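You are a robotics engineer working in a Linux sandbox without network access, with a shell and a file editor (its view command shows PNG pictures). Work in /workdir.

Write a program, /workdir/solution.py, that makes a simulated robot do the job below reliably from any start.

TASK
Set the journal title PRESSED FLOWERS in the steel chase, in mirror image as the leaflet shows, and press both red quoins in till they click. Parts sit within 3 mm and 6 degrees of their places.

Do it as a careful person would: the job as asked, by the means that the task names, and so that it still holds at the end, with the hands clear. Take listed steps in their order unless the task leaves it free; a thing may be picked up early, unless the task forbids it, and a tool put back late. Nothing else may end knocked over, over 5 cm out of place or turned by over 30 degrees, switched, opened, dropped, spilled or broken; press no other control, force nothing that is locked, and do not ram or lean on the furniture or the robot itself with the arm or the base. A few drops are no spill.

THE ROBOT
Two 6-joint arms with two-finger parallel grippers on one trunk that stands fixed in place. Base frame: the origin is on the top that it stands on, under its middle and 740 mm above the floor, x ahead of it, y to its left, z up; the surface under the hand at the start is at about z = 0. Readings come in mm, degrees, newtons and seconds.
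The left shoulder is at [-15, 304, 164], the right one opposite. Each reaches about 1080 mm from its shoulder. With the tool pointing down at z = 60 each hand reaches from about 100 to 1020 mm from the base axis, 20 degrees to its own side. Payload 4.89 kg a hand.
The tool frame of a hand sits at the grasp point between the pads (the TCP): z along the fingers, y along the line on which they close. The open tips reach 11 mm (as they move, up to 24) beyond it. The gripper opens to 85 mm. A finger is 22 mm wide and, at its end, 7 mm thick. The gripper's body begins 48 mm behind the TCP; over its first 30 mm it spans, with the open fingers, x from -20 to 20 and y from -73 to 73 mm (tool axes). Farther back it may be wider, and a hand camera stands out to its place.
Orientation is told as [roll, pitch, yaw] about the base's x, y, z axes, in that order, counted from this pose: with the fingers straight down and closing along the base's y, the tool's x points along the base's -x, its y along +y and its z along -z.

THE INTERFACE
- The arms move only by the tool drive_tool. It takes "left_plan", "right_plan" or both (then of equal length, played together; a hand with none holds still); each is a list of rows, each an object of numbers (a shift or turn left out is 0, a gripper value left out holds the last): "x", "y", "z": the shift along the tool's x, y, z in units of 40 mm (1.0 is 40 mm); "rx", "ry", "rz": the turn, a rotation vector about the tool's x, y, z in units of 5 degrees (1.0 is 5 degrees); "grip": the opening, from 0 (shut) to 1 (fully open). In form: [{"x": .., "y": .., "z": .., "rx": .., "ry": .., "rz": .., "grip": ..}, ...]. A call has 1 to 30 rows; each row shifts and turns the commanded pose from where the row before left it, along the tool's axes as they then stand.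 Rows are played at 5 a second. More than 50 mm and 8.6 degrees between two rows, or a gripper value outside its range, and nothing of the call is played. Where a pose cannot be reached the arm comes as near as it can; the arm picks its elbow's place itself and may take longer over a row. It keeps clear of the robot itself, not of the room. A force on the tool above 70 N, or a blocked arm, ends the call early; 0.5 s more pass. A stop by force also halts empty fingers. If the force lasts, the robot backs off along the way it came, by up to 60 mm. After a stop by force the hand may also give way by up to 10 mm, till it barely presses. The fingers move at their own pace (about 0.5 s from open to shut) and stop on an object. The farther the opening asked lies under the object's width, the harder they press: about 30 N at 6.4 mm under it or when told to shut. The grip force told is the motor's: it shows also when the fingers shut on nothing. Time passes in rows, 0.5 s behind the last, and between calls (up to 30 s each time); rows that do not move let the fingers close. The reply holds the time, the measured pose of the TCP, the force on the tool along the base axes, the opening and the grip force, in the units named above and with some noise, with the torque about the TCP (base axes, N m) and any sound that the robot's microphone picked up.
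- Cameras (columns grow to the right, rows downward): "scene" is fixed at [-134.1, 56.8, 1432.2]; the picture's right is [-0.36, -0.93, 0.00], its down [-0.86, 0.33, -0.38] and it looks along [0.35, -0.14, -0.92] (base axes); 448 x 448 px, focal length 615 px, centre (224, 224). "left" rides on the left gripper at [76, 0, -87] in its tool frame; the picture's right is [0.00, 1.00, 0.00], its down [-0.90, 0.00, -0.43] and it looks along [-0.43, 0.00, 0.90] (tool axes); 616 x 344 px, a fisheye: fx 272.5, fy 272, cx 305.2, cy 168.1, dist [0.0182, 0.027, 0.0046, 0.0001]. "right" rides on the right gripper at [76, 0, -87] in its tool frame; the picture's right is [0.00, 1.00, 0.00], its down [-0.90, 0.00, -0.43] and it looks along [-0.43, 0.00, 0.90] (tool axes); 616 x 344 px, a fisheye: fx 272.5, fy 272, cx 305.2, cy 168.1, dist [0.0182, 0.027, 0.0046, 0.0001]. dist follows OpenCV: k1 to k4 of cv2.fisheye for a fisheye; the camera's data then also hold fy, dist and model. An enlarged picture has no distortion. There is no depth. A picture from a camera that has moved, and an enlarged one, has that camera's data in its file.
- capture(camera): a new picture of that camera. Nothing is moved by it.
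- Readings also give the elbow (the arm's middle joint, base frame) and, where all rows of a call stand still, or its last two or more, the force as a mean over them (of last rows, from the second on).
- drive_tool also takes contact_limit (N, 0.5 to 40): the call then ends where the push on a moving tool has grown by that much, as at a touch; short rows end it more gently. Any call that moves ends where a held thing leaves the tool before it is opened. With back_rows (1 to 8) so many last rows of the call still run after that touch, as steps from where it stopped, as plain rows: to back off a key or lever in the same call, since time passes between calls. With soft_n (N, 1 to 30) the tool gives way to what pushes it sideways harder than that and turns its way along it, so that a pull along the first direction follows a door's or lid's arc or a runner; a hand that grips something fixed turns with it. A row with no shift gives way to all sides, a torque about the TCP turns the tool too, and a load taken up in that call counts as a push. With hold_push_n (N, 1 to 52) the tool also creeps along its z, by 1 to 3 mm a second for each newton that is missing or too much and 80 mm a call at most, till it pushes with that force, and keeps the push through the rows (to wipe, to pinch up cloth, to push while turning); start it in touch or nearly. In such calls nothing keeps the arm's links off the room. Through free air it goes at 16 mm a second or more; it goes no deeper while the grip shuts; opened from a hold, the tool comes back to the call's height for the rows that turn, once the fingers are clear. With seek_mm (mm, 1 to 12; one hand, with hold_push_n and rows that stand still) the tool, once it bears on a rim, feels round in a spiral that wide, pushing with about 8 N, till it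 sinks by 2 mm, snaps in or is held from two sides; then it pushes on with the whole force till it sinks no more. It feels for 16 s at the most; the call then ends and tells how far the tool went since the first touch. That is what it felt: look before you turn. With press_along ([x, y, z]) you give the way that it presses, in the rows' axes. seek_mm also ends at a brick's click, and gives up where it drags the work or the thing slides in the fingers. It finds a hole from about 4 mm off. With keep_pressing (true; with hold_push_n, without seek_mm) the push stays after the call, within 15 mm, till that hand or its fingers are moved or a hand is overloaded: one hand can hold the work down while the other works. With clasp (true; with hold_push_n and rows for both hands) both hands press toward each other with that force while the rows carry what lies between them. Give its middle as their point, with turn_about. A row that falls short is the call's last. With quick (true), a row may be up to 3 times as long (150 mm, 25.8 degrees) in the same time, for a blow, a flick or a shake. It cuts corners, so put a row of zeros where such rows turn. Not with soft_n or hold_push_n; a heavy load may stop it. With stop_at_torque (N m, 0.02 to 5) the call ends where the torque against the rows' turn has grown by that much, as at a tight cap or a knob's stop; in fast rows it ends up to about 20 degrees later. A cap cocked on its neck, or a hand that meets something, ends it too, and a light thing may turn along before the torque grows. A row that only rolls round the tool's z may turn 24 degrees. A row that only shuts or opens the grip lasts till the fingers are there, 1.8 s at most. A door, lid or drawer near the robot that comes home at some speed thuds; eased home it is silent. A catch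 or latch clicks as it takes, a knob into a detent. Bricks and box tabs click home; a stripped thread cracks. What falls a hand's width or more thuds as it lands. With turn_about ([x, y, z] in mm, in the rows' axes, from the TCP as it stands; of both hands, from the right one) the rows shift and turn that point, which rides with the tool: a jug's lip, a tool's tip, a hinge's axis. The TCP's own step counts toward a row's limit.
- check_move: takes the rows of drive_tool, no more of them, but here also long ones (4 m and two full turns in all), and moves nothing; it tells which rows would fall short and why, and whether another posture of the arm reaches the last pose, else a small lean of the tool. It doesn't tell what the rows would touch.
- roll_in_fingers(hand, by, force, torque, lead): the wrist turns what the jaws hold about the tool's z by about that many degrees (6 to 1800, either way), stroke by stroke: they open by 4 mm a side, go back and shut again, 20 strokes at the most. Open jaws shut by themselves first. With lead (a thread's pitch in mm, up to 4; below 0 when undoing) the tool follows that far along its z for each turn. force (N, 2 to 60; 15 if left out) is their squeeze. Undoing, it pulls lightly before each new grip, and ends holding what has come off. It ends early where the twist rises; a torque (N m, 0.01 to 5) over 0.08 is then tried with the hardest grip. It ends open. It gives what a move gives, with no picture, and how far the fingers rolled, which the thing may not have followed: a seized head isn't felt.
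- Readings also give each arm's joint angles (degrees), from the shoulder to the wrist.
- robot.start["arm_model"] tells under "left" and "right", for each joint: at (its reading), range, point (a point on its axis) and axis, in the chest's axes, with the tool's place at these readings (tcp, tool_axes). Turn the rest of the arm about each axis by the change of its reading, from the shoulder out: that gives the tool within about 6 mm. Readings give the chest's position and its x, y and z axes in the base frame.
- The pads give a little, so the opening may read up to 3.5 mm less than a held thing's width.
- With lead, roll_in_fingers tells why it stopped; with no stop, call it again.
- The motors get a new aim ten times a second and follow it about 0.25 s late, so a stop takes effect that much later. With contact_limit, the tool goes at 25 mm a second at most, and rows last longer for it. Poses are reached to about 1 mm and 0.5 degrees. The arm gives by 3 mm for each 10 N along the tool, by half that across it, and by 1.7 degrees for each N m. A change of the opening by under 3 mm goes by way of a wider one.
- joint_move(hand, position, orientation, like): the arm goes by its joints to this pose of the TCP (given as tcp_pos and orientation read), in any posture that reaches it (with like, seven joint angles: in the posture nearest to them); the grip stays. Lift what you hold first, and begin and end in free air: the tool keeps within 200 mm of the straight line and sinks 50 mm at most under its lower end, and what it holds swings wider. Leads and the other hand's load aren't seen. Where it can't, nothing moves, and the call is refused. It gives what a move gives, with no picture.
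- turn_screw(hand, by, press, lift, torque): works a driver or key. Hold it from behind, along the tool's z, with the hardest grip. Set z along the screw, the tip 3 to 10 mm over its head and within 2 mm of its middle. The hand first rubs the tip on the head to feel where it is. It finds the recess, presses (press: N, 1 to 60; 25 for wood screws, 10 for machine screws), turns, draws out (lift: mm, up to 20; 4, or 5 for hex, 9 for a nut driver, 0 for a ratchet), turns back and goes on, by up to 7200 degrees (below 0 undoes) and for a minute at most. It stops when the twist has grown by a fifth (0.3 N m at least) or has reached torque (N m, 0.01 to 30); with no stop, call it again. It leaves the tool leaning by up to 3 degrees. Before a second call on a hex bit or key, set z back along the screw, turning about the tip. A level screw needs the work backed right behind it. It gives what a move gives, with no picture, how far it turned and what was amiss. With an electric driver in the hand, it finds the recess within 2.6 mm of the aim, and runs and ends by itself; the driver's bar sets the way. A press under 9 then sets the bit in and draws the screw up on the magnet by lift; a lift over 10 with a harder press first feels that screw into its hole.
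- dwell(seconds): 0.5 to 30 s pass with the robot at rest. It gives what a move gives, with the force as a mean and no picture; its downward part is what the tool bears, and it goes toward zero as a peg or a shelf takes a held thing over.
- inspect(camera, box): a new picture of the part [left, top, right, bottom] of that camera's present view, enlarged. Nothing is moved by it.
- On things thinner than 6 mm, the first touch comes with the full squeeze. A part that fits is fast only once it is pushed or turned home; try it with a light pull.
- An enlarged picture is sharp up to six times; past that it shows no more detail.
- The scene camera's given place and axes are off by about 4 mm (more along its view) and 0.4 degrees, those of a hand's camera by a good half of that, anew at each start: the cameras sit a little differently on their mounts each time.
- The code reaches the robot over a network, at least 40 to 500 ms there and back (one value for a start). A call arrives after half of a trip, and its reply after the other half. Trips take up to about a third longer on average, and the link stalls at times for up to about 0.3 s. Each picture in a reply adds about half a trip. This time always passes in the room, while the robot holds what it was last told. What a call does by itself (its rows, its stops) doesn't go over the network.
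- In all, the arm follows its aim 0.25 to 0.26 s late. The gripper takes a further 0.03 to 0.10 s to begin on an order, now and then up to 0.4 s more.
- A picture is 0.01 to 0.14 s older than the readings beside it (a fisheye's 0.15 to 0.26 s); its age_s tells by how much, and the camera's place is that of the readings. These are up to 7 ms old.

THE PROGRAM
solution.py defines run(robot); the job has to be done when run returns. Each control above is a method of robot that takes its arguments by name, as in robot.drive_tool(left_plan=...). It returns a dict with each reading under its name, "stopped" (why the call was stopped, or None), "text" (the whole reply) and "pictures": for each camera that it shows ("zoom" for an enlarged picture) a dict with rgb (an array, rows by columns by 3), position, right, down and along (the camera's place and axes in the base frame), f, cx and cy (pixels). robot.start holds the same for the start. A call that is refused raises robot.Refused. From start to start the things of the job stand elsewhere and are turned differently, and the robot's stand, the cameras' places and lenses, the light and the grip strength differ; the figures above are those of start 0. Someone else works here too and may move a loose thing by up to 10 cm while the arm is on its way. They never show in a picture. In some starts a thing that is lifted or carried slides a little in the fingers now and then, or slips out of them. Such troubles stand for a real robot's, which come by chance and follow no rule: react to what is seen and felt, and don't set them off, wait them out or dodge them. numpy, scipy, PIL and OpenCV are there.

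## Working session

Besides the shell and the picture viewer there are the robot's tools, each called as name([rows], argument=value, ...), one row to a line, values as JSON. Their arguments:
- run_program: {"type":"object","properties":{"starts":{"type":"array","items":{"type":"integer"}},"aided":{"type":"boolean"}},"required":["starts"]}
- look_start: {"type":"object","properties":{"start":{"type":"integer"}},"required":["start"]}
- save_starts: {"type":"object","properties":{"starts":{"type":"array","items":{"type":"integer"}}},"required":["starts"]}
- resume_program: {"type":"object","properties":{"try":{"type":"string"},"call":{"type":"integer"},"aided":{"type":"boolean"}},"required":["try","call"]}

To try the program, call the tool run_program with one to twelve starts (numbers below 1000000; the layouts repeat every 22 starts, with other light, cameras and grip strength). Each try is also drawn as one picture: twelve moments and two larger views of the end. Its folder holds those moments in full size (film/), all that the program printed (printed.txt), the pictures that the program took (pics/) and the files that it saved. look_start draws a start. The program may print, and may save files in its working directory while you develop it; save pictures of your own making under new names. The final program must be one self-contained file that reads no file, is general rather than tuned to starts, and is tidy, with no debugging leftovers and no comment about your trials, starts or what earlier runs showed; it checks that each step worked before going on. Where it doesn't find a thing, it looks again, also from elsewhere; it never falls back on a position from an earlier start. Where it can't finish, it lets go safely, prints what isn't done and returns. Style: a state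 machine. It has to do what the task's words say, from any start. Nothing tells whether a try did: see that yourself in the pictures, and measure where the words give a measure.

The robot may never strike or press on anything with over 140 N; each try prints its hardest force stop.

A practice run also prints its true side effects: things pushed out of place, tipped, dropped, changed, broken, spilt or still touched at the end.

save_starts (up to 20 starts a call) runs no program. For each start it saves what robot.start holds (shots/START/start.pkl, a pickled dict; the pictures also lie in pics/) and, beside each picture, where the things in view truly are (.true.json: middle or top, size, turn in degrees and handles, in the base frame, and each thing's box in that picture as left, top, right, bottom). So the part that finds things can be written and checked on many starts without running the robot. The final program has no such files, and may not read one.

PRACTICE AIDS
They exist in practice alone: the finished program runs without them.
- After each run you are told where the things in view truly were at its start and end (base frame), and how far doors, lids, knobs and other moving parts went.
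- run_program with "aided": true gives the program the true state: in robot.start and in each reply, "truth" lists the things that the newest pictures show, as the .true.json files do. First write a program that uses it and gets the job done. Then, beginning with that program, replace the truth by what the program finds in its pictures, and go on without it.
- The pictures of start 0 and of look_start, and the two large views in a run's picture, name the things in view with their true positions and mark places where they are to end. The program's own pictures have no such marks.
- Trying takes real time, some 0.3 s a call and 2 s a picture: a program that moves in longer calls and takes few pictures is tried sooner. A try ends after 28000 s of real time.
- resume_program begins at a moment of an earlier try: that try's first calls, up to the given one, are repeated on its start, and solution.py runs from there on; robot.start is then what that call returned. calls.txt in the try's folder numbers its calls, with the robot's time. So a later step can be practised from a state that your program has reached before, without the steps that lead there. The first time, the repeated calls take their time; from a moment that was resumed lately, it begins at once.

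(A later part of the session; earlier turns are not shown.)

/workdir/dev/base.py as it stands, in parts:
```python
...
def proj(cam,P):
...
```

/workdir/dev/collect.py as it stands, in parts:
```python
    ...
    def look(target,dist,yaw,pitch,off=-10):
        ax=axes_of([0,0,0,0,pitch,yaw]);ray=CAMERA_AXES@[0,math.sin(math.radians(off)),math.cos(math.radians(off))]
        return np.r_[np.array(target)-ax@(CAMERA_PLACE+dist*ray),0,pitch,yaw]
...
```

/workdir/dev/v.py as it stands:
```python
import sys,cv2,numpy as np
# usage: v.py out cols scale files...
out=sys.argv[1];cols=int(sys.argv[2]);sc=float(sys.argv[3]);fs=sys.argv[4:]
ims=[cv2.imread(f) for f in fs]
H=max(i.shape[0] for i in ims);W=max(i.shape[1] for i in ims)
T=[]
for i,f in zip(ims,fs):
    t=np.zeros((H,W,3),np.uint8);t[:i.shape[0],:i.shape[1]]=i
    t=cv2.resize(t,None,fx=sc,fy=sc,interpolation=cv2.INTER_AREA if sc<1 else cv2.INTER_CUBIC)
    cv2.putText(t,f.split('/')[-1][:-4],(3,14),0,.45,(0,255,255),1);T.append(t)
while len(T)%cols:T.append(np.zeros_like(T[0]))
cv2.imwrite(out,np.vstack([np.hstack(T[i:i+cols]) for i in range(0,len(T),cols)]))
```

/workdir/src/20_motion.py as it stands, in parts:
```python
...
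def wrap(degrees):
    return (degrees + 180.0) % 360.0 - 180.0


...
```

```bash
cd /workdir; cd runs/008_start7/pics; python3 ../../../dev/v.py ../../../dev/v.png 4 0.6 036_zoom.png 040_zoom.png 047_zoom.png 054_zoom.png 058_zoom.png 061_zoom.png 065_zoom.png 068_zoom.png 072_zoom.png 079_zoom.png 086_zoom.png 089_zoom.png; cd ../../005_start7/pics; python3 ../../../dev/v.py ../../../dev/v2.png 4 0.5 *zoom.png
```

```text
(no output)
```

View /workdir/dev/v.png

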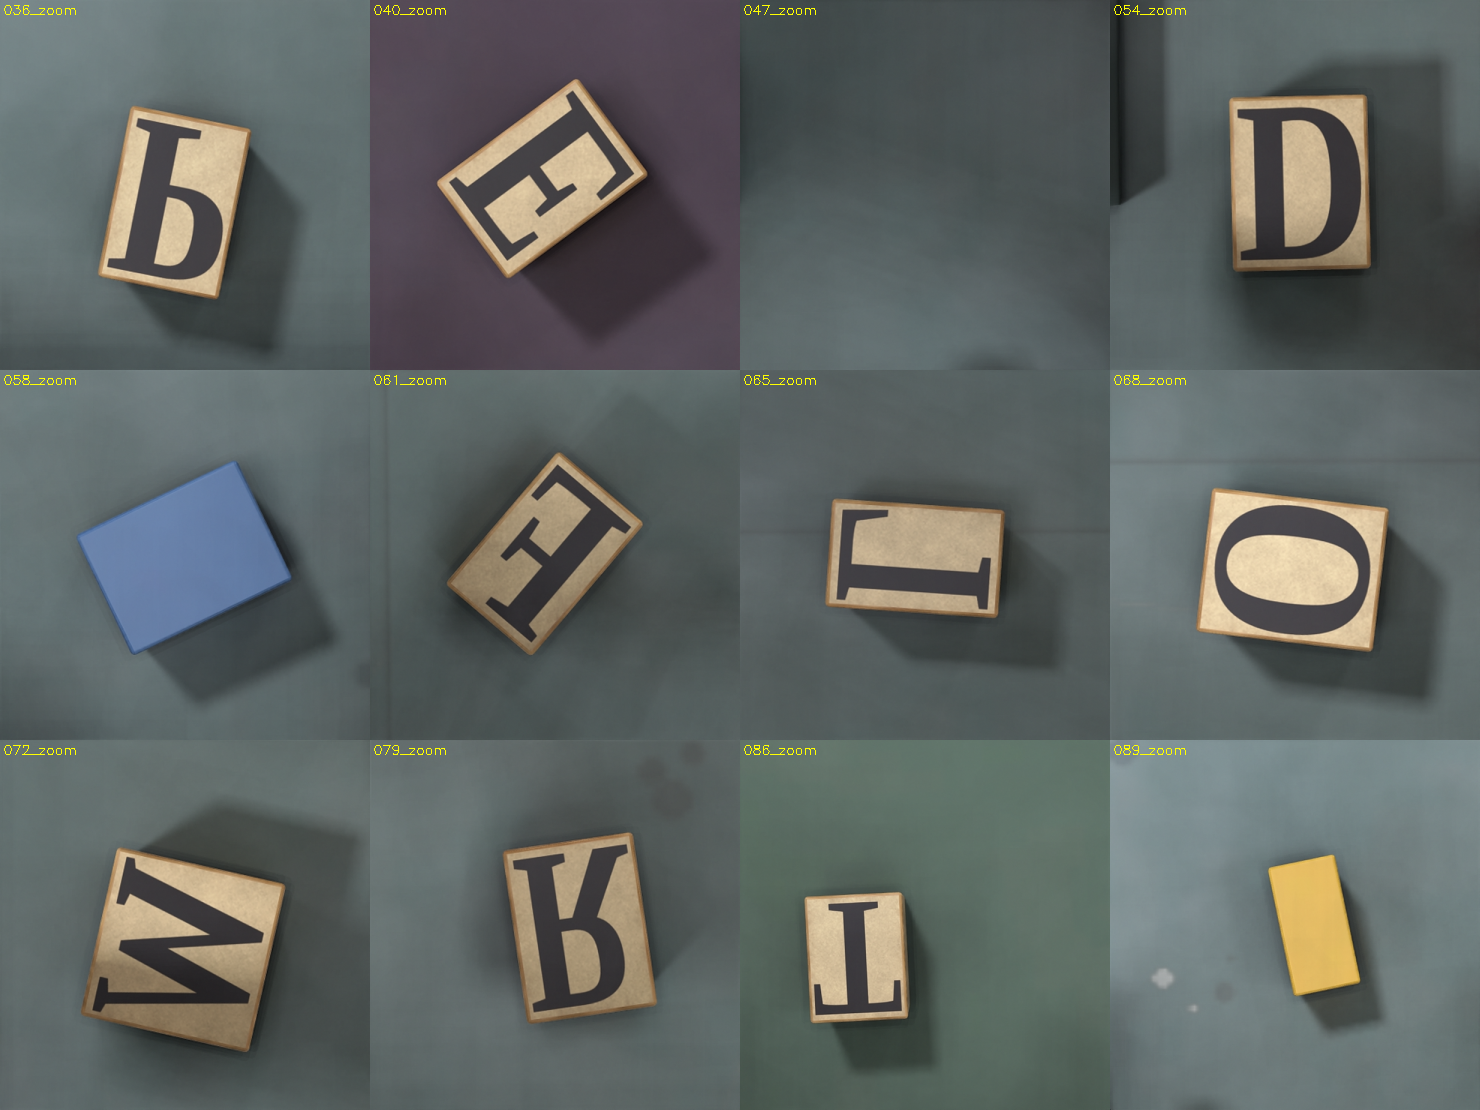

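View /workdir/dev/v2.png

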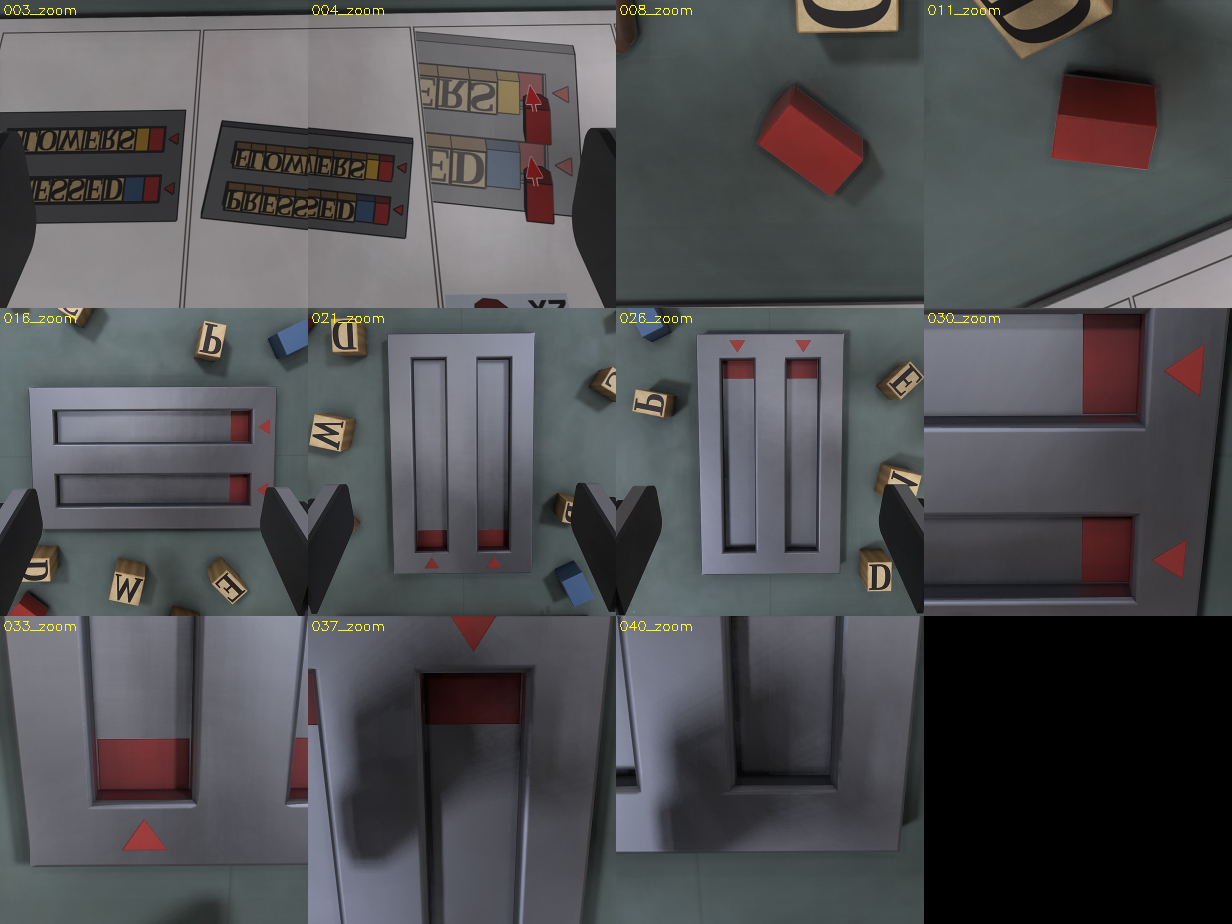

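```bash
cd /workdir; fc-list 2>/dev/null | grep -i serif | head; find / -iname "*serif*.ttf" 2>/dev/null | head; cat > dev/glyphs.py <<'E'
import pickle,sys,numpy as np,cv2
sys.path.insert(0,'dev')
from base import proj
log,truth=pickle.load(open('runs/008_start7/look.pkl','rb'))
out={};tiles=[]
for i in (8,9,11,12,13,14,15,16,17,18,19,20,21,22,23):
    tag,a,pose,p=log[i]
    rgb=p['rgb'].astype(np.float32);lg=np.log(cv2.GaussianBlur(rgb,(0,0),0.8)+4)
    # look at centre
    t=[t for t in truth if tag.startswith('close '+t['name']) and str(t['centre']) in tag]
    if t: t=t[0];c=t['centre'];yaw=t['yaw'];z=t['foot_top_z'][1];name=t['name']
    else:
        z=29 if 'T' in tag else 20; d=np.array(p['along']);c=np.array(p['position'])+d*(z-p['position'][2])/d[2];yaw=0;name=tag
    S=16;n=50*S
    def ortho(img,c,yaw):
        u=(np.arange(n)-(n-1)/2)/S;X,Y=np.meshgrid(u,-u);cs,sn=np.cos(np.radians(yaw)),np.sin(np.radians(yaw))
        P=np.c_[(c[0]+cs*X-sn*Y).ravel(),(c[1]+sn*X+cs*Y).ravel(),np.full(n*n,z)]
        q=proj(p,P).astype(np.float32).reshape(n,n,2)
        return cv2.remap(img,q[...,0],q[...,1],cv2.INTER_LINEAR,borderMode=cv2.BORDER_REPLICATE)
    c=np.array(c[:2],float)
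    for it in range(3):
        o=ortho(rgb,c,yaw)
        ch=o[...,0]-o[...,2] if 'wide' not in name else o[...,2]-o[...,0]
        ch=cv2.GaussianBlur(ch,(0,0),1.5)
        bg=np.median(ch);hi=np.percentile(ch,97);m=(ch>bg+0.4*(hi-bg)).astype(np.uint8)
        cs_=max(cv2.findContours(m,cv2.RETR_EXTERNAL,cv2.CHAIN_APPROX_NONE)[0],key=cv2.contourArea)
        (cx,cy),(w,h),ang=cv2.minAreaRect(cs_)
        while ang>45: ang-=90;w,h=h,w
        while ang<-45: ang+=90;w,h=h,w
        dx,dy=(cx-(n-1)/2)/S,-(cy-(n-1)/2)/S;cs,sn=np.cos(np.radians(yaw)),np.sin(np.radians(yaw))
        c+=[cs*dx-sn*dy,sn*dx+cs*dy];yaw-=ang
        if it==0 and not t and w>h: yaw+=90
    print(i,name,'w,h',round(w/S,2),round(h/S,2),'w norm',round(w/h*24,2),np.round(c,1),round(yaw,1))
    k=h/S/24
    o=cv2.warpAffine(o,np.array([[k,0,(n-1)/2*(1-k)],[0,k,(n-1)/2*(1-k)]]),(n,n),flags=cv2.INTER_LINEAR|cv2.WARP_INVERSE_MAP)
    o=o[12*S:-12*S,12*S:-12*S];out[i]=(name,w/h*24,o);tiles.append(o[...,::-1])
pickle.dump(out,open('dev/tops.pkl','wb'))
cv2.imwrite('dev/v.png',cv2.resize(np.vstack([np.hstack(tiles[i:i+5]) for i in (0,5,10)]),None,fx=.6,fy=.6,interpolation=cv2.INTER_AREA))
E
python3 dev/glyphs.py
```

```text
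8 letter p block w,h 17.08 24.03 w norm 17.06 [211.7  52.3] -101.0
9 letter e block w,h 16.44 23.94 w norm 16.48 [277.5 260.6] -143.6
11 letter s block w,h 47.37 9.08 w norm 125.18 [ 292.  -404.1] -11.2
12 letter e block w,h 16.56 23.94 w norm 16.61 [399.   67.7] 133.7
13 letter d block w,h 19.0 23.94 w norm 19.05 [384.1 -83.1] -179.0
14 wide spacer block w,h 17.87 23.81 w norm 18.02 [209.8 115.1] -154.3
15 letter f block w,h 15.56 23.94 w norm 15.6 [129.6 257.8] -40.5
16 letter l block w,h 15.06 24.06 w norm 15.02 [109.5 166. ] -4.0
17 letter o block w,h 19.56 24.06 w norm 19.51 [121.7 110.4] -6.5
18 letter w block w,h 23.94 23.94 w norm 24.0 [399.6 -12.1] 77.6
19 letter e block w,h 16.56 24.06 w norm 16.52 [439.   35.1] 164.0
20 letter r block w,h 18.06 23.94 w norm 18.11 [364.2 375.7] -171.5
21 letter s block w,h 16.06 23.94 w norm 16.1 [184.  -45.8] -121.0
22 close T w,h 18.94 24.06 w norm 18.89 [ 322.6 -235.8] 92.7
23 close narrow w,h 12.44 23.94 w norm 12.47 [ 165.6 -101.1] 101.8[ WARN:0@6.582] global loadsave.cpp:1063 imwrite_ Unsupported depth image for selected encoder is fallbacked to CV_8U.
```

View /workdir/dev/v.png

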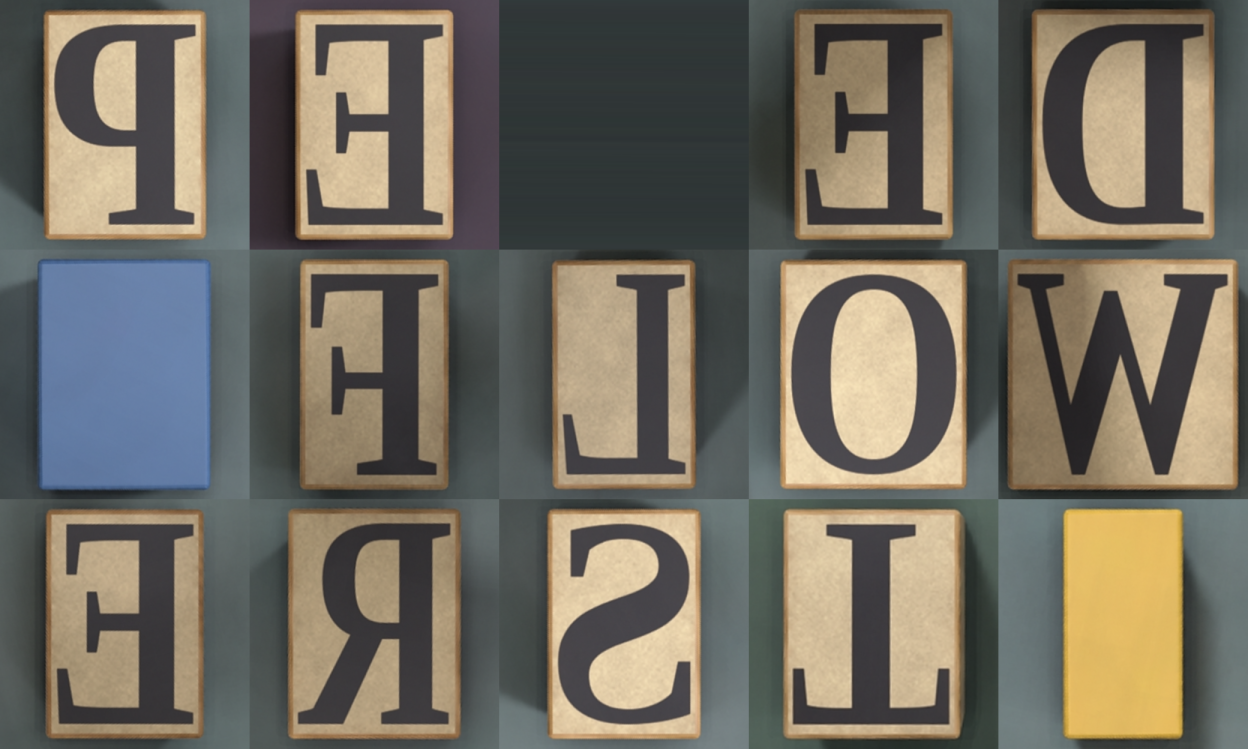

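```bash
cd /workdir; cd runs/005_start7/pics; python3 ../../../dev/v.py ../../../dev/v.png 2 1 008_zoom.png 011_zoom.png; cd /workdir; python3 - <<'E'
import json,glob
for f in sorted(glob.glob('shots/*/pics/*.true.json'))[:12]:
    for t in json.load(open(f)):
        if 'quoin' in t['name']: print(f,t);break
E
ls runs/006_start7/pics
```

```text
000_left.json
000_left.png
000_right.json
000_right.png
000_scene.json
000_scene.png
002_left.json
002_left.png
004_left.json
004_left.png
009_left.json
009_left.png
043_left.json
043_left.png
044_zoom.json
044_zoom.png
047_left.json
047_left.png
048_zoom.json
048_zoom.png
052_left.json
052_left.png
054_zoom.json
054_zoom.png
057_left.json
057_left.png
058_zoom.json
058_zoom.png
066_left.json
066_left.png
067_zoom.json
067_zoom.png
070_left.json
070_left.png
071_zoom.json
071_zoom.pngTraceback (most recent call last):
  File "<stdin>", line 4, in <module>
TypeError: string indices must be integers, not 'str'
```

View /workdir/dev/v.png

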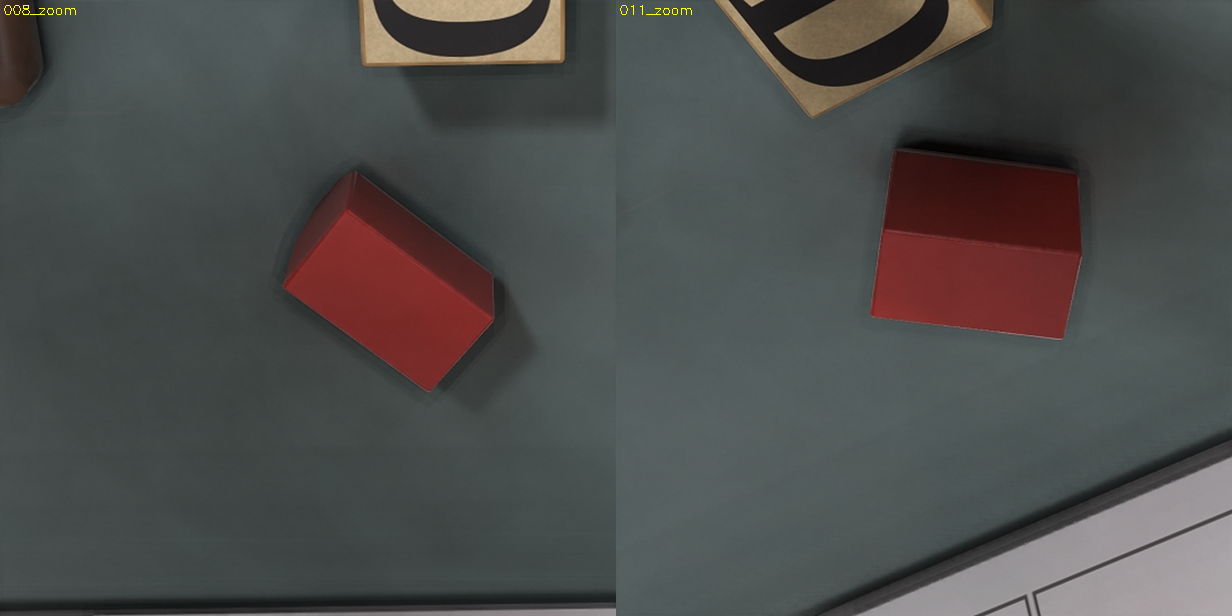

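```bash
cd /workdir; cd runs/006_start7/pics; python3 ../../../dev/v.py ../../../dev/v.png 3 0.7 044_zoom.png 048_zoom.png 054_zoom.png 058_zoom.png 067_zoom.png 057_left.png; cd /workdir; python3 - <<'E'
import json,glob
n=0
for f in sorted(glob.glob('shots/*/pics/*.true.json')):
    d=json.load(open(f))
    for t in (d['things'] if 'things' in d else list(d.values())[0]):
        if 'quoin' in t['name'] and n<2: print(f,t);n+=1
E
```

```text
(no output)
```

View /workdir/dev/v.png

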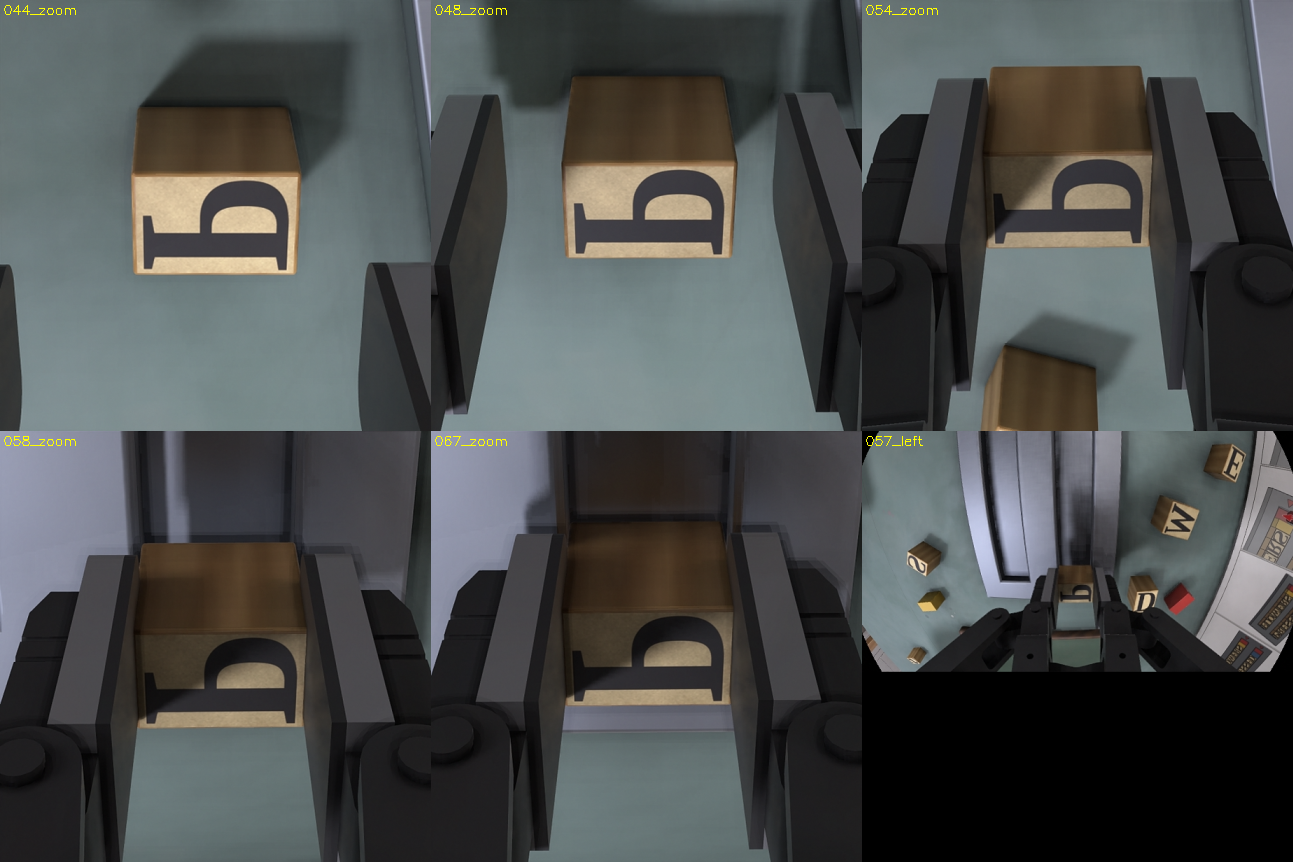

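```bash
cd /workdir; cat > dev/stat.py <<'E'
import pickle,sys,numpy as np,cv2,glob
sys.path.insert(0,'dev')
from base import proj
tiles=[]
for f in ['runs/008_start7']+sorted(glob.glob('runs/010_*')):
    log,truth=pickle.load(open(f+'/look.pkl','rb'))
    for arm in ('left','right'):
        V=[l for l in log if l[0]=='survey' and l[1]==arm]
        tab=[];S={}
        for tag,a,pose,p in V:
            lg=np.log(cv2.GaussianBlur(p['rgb'].astype(np.float32),(0,0),1)+4)
            g=np.array([[x,y,0] for x in range(100,400,10) for y in range(-500,500,10)],float);q=proj(p,g).round().astype(int)
            q=q[((q>5)&(q<610)).all(1)];tab.append(lg[q[:,1],q[:,0]])
            for t in truth:
                k={'wid':'wide','nar':'narrow','red':'quoin','let':'letter'}.get(t['name'][:3])
                if not k: continue
                q=proj(p,np.r_[t['centre'][:2],t['foot_top_z'][1]])[0].round().astype(int)
                if ((q>15)&(q<600)).all():
                    w=8 if k=='letter' else 1
                    px=lg[q[1]-w:q[1]+w+1,q[0]-w:q[0]+w+1].reshape(-1,3)
                    S.setdefault(k,[]).append(px[np.argsort(px[:,0])[int(len(px)*.85)]])
        T=np.median(np.vstack(tab),0)
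        s=f'{f[9:]:8}{arm[0]} T {np.exp(T).round()} '
        for k in ('letter','wide','narrow','quoin'):
            if k in S:
                d=np.median(S[k],0)-T;s+=f'{k[0]}: L{d.mean():.1f} rg{d[0]-d[1]:.2f} gb{d[1]-d[2]:.2f} '
        print(s)
E
python3 dev/stat.py; cd runs; python3 ../dev/v.py ../dev/v.png 3 0.75 010_start9/pics/010_zoom.png 010_start9/pics/016_zoom.png 010_start16/pics/013_zoom.png 010_start8/pics/037_zoom.png 010_start8/pics/046_zoom.png 010_start37/pics/007_zoom.png || ls 010_start9/pics 010_start16/pics 010_start8/pics 010_start37/pics
```

```text
start7  l T [95. 92. 99.] l: L0.7 rg0.08 gb0.28 w: L0.4 rg-0.26 gb-0.21 
start7  r T [ 99. 106.  99.] l: L0.6 rg0.19 gb0.17 
start16 l T [114. 117. 109.] l: L0.6 rg0.16 gb0.20 w: L0.3 rg-0.17 gb-0.29 
start16 r T [124. 135. 124.] l: L0.6 rg0.14 gb0.07 w: L0.2 rg-0.13 gb-0.31 
start36 l T [ 93. 100.  92.] l: L0.6 rg0.17 gb0.20 w: L0.2 rg-0.17 gb-0.29 
start36 r T [100. 110.  99.] l: L0.7 rg0.18 gb0.15 w: L0.3 rg-0.12 gb-0.31 
start37 l T [104. 110. 104.] l: L0.6 rg0.18 gb0.18 w: L0.1 rg-0.15 gb-0.30 
start37 r T [107. 123. 115.] l: L0.6 rg0.19 gb0.11 w: L0.2 rg-0.15 gb-0.33 
start39 l T [93. 93. 90.] l: L0.7 rg0.15 gb0.18 
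start39 r T [102. 109.  98.] l: L0.5 rg0.21 gb0.18 w: L0.1 rg-0.15 gb-0.35 n: L0.2 rg0.31 gb0.66 
start8  l T [92. 93. 93.] l: L0.6 rg0.12 gb0.22 w: L0.2 rg-0.23 gb-0.27 
start8  r T [104. 107.  99.] l: L0.5 rg0.21 gb0.15 w: L0.1 rg-0.12 gb-0.31 
start9  l T [109. 102.  98.] l: L0.7 rg0.02 gb0.17 
start9  r T [116. 124. 108.] l: L0.6 rg0.14 gb0.08 w: L0.2 rg-0.10 gb-0.32 
010_start16/pics:
000_left.json
000_left.png
000_right.json
000_right.png
000_scene.json
000_scene.png
008_zoom.json
008_zoom.png
011_zoom.json
011_zoom.png
015_zoom.json
015_zoom.png
018_zoom.json
018_zoom.png
022_zoom.json
022_zoom.png
026_zoom.json
026_zoom.png
029_zoom.json
029_zoom.png
033_zoom.json
033_zoom.png
041_zoom.json
041_zoom.png
044_zoom.json
044_zoom.png
048_zoom.json
048_zoom.png
051_zoom.json
051_zoom.png
055_zoom.json
055_zoom.png
058_zoom.json
058_zoom.png
062_zoom.json
062_zoom.png
065_zoom.json
065_zoom.png

010_start37/pics:
000_left.json
000_left.png
000_right.json
000_right.png
000_scene.json
000_scene.png
008_zoom.json
008_zoom.png
011_zoom.json
011_zoom.png
015_zoom.json
015_zoom.png
018_zoom.json
018_zoom.png
021_zoom.json
021_zoom.png
025_zoom.json
025_zoom.png
028_zoom.json
028_zoom.png
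032_zoom.json
032_zoom.png
040_zoom.json
040_zoom.png
043_zoom.json
043_zoom.png
046_zoom.json
046_zoom.png
050_zoom.json
050_zoom.png
053_zoom.json
053_zoom.png
057_zoom.json
057_zoom.png
060_zoom.json
060_zoom.png
064_zoom.json
064_zoom.png

010_start8/pics:
000_left.json
000_left.png
000_right.json
000_right.png
000_scene.json
000_scene.png
008_zoom.json
008_zoom.png
011_zoom.json
011_zoom.png
015_zoom.json
015_zoom.png
018_zoom.json
018_zoom.png
021_zoom.json
021_zoom.png
025_zoom.json
025_zoom.png
028_zoom.json
028_zoom.png
032_zoom.json
032_zoom.png
040_zoom.json
040_zoom.png
043_zoom.json
043_zoom.png
046_zoom.json
046_zoom.png
050_zoom.json
050_zoom.png
053_zoom.json
053_zoom.png
056_zoom.json
056_zoom.png
060_zoom.json
060_zoom.png
064_zoom.json
064_zoom.png

010_start9/pics:
000_left.json
000_left.png
000_right.json
000_right.png
000_scene.json
000_scene.png
008_zoom.json
008_zoom.png
011_zoom.json
011_zoom.png
015_zoom.json
015_zoom.png
018_zoom.json
018_zoom.png
021_zoom.json
021_zoom.png
025_zoom.json
025_zoom.png
028_zoom.json
028_zoom.png
032_zoom.json
032_zoom.png
040_zoom.json
040_zoom.png
043_zoom.json
043_zoom.png
047_zoom.json
047_zoom.png
050_zoom.json
050_zoom.png
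053_zoom.json
053_zoom.png
057_zoom.json
057_zoom.png
060_zoom.json
060_zoom.png
064_zoom.json
064_zoom.png[ WARN:0@0.017] global loadsave.cpp:275 findDecoder imread_('010_start9/pics/010_zoom.png'): can't open/read file: check file path/integrity
[ WARN:0@0.017] global loadsave.cpp:275 findDecoder imread_('010_start9/pics/016_zoom.png'): can't open/read file: check file path/integrity
[ WARN:0@0.019] global loadsave.cpp:275 findDecoder imread_('010_start16/pics/013_zoom.png'): can't open/read file: check file path/integrity
[ WARN:0@0.019] global loadsave.cpp:275 findDecoder imread_('010_start8/pics/037_zoom.png'): can't open/read file: check file path/integrity
[ WARN:0@0.053] global loadsave.cpp:275 findDecoder imread_('010_start37/pics/007_zoom.png'): can't open/read file: check file path/integrity
Traceback (most recent call last):
  File "/workdir/runs/../dev/v.py", line 5, in <module>
    H=max(i.shape[0] for i in ims);W=max(i.shape[1] for i in ims)
  File "/workdir/runs/../dev/v.py", line 5, in <genexpr>
    H=max(i.shape[0] for i in ims);W=max(i.shape[1] for i in ims)
          ^^^^^^^
AttributeError: 'NoneType' object has no attribute 'shape'
```

```bash
cd /workdir/runs; python3 ../dev/v.py ../dev/v.png 3 0.75 010_start9/pics/011_zoom.png 010_start9/pics/050_zoom.png 010_start16/pics/048_zoom.png 010_start8/pics/043_zoom.png 010_start8/pics/021_zoom.png 010_start37/pics/008_zoom.png
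```

```text
(no output)
```

View /workdir/dev/v.png

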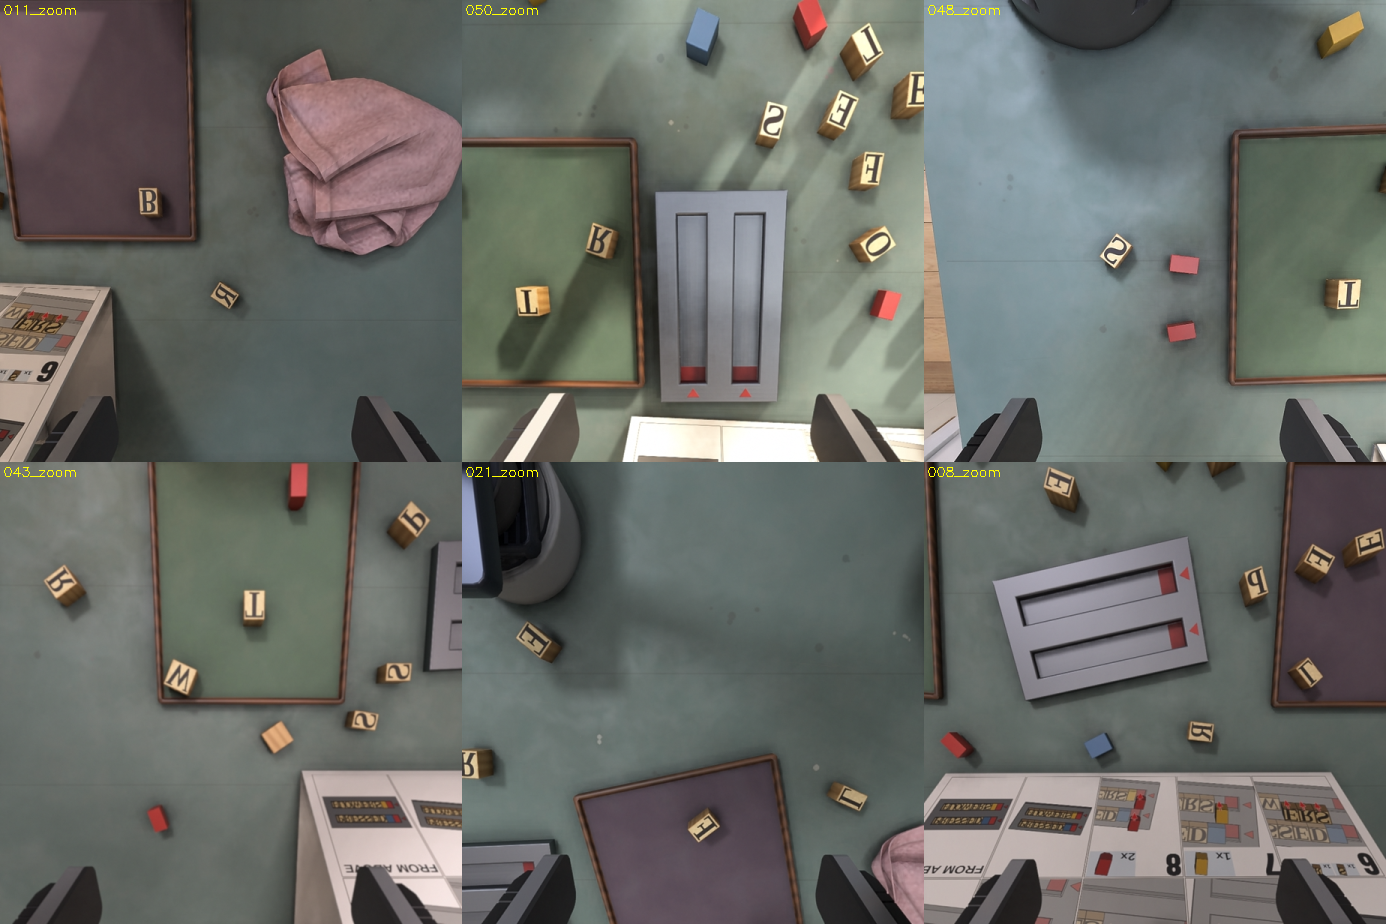

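```bash
cd /workdir; cat > dev/mkglyph.py <<'E'
import pickle,numpy as np,cv2,textwrap,os
tops=pickle.load(open('dev/tops.pkl','rb'))
pick={'P':8,'R':20,'E':19,'S':21,'D':13,'F':15,'L':16,'O':17,'W':18,'T':22}
W={'P':17,'R':18,'E':16.5,'S':16,'D':19,'F':15.5,'L':15,'O':19.5,'W':24,'T':18.5,'B':17.5}
imgs={k:tops[i][2] for k,i in pick.items()}
imgs['T']=imgs['T'][::-1,::-1]
if os.path.exists('dev/B.pkl'): imgs['B']=pickle.load(open('dev/B.pkl','rb'))
S=16;out='# The faces of the type, seen from above, in tenths of a mm: the outline of the ink, then its holes.\nGLYPHS = {\n';tiles=[]
for k,o in imgs.items():
    r=cv2.GaussianBlur(np.ascontiguousarray(o[...,0]),(0,0),1);n=r.shape[0]
    hi=cv2.GaussianBlur(cv2.morphologyEx(r,cv2.MORPH_CLOSE,cv2.getStructuringElement(cv2.MORPH_ELLIPSE,(6*S+1,6*S+1))),(0,0),4)
    u=(np.arange(n)-(n-1)/2)/S;inside=(np.abs(u)[None]<W[k]/2-0.65)&(np.abs(u)[:,None]<11.3)
    m=((r<0.62*hi)&inside).astype(np.uint8)
    m=cv2.resize(m.astype(np.float32),None,fx=2,fy=2,interpolation=cv2.INTER_LINEAR);m=(cv2.GaussianBlur(m,(0,0),1.2)>0.42).astype(np.uint8)
    cs=[c for c in cv2.findContours(m,cv2.RETR_CCOMP,cv2.CHAIN_APPROX_NONE)[0] if cv2.contourArea(c)>4000]
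    cs.sort(key=cv2.contourArea,reverse=True)
    loops=[]
    for c in cs:
        p=cv2.approxPolyDP(c,0.11*2*S,True)[:,0].astype(float);p=(p-(2*n-1)/2)/(2*S)*(1,-1);loops.append(p)
    ctr=(loops[0].max(0)+loops[0].min(0))/2
    if k in 'TB': loops=[l-ctr for l in loops]
    print(k,[len(l) for l in loops],np.round(ctr,2),np.round(np.ptp(loops[0],axis=0),2))
    txt=' / '.join(' '.join(f'{round(x*10)},{round(y*10)}' for x,y in l) for l in loops)
    lines=textwrap.wrap(txt,106)
    out+=f'    "{k}": '+'\n         '.join(f'"{l} "' if i<len(lines)-1 else f'"{l}"' for i,l in enumerate(lines))+',\n'
    t=np.ascontiguousarray(o[...,::-1]).astype(np.uint8)
    cv2.polylines(t,[np.round((l*(1,-1)*S+(n-1)/2)*16).astype(np.int32) for l in loops],True,(0,0,255),1,cv2.LINE_AA,4);tiles.append(t)
open('src/10_glyphs.py','w').write('\n'+out+'}\n')
while len(tiles)%6: tiles.append(tiles[0]*0)
cv2.imwrite('dev/v.png',cv2.resize(np.vstack([np.hstack(tiles[i:i+6]) for i in (0,6)]),None,fx=.5,fy=.5,interpolation=cv2.INTER_AREA))
E
python3 dev/mkglyph.py; wc src/10_glyphs.py; cat runs/008_start7/pics/036_zoom.json
```

```text
P [27, 12] [0.03 0.03] [14.66 20.78]
R [32, 14] [-0.03  0.03] [15.78 20.91]
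E [41] [ 0.03 -0.03] [14.16 20.78]
S [56] [0.   0.03] [13.72 20.78]
D [26, 16] [-0.03  0.06] [16.78 20.84]
F [31] [0. 0.] [13.22 20.84]
L [19] [ 0.05 -0.03] [12.62 20.78]
O [31, 26] [ 0.03 -0.03] [17.16 20.66]
W [29] [-0.06  0.  ] [21.84 20.84]
T [26] [0.28 0.03] [16.16 20.78]
  32  444 3169 src/10_glyphs.py
{"position": [207.7, 53.5, 173.4], "right": [-0.0019, 1.0, 0.0025], "down": [0.9999, 0.0019, 0.0109], "along": [0.0109, 0.0025, -0.9999], "f": 1827.9, "cx": 309.4, "cy": 308.7, "age_s": 0.165}
```

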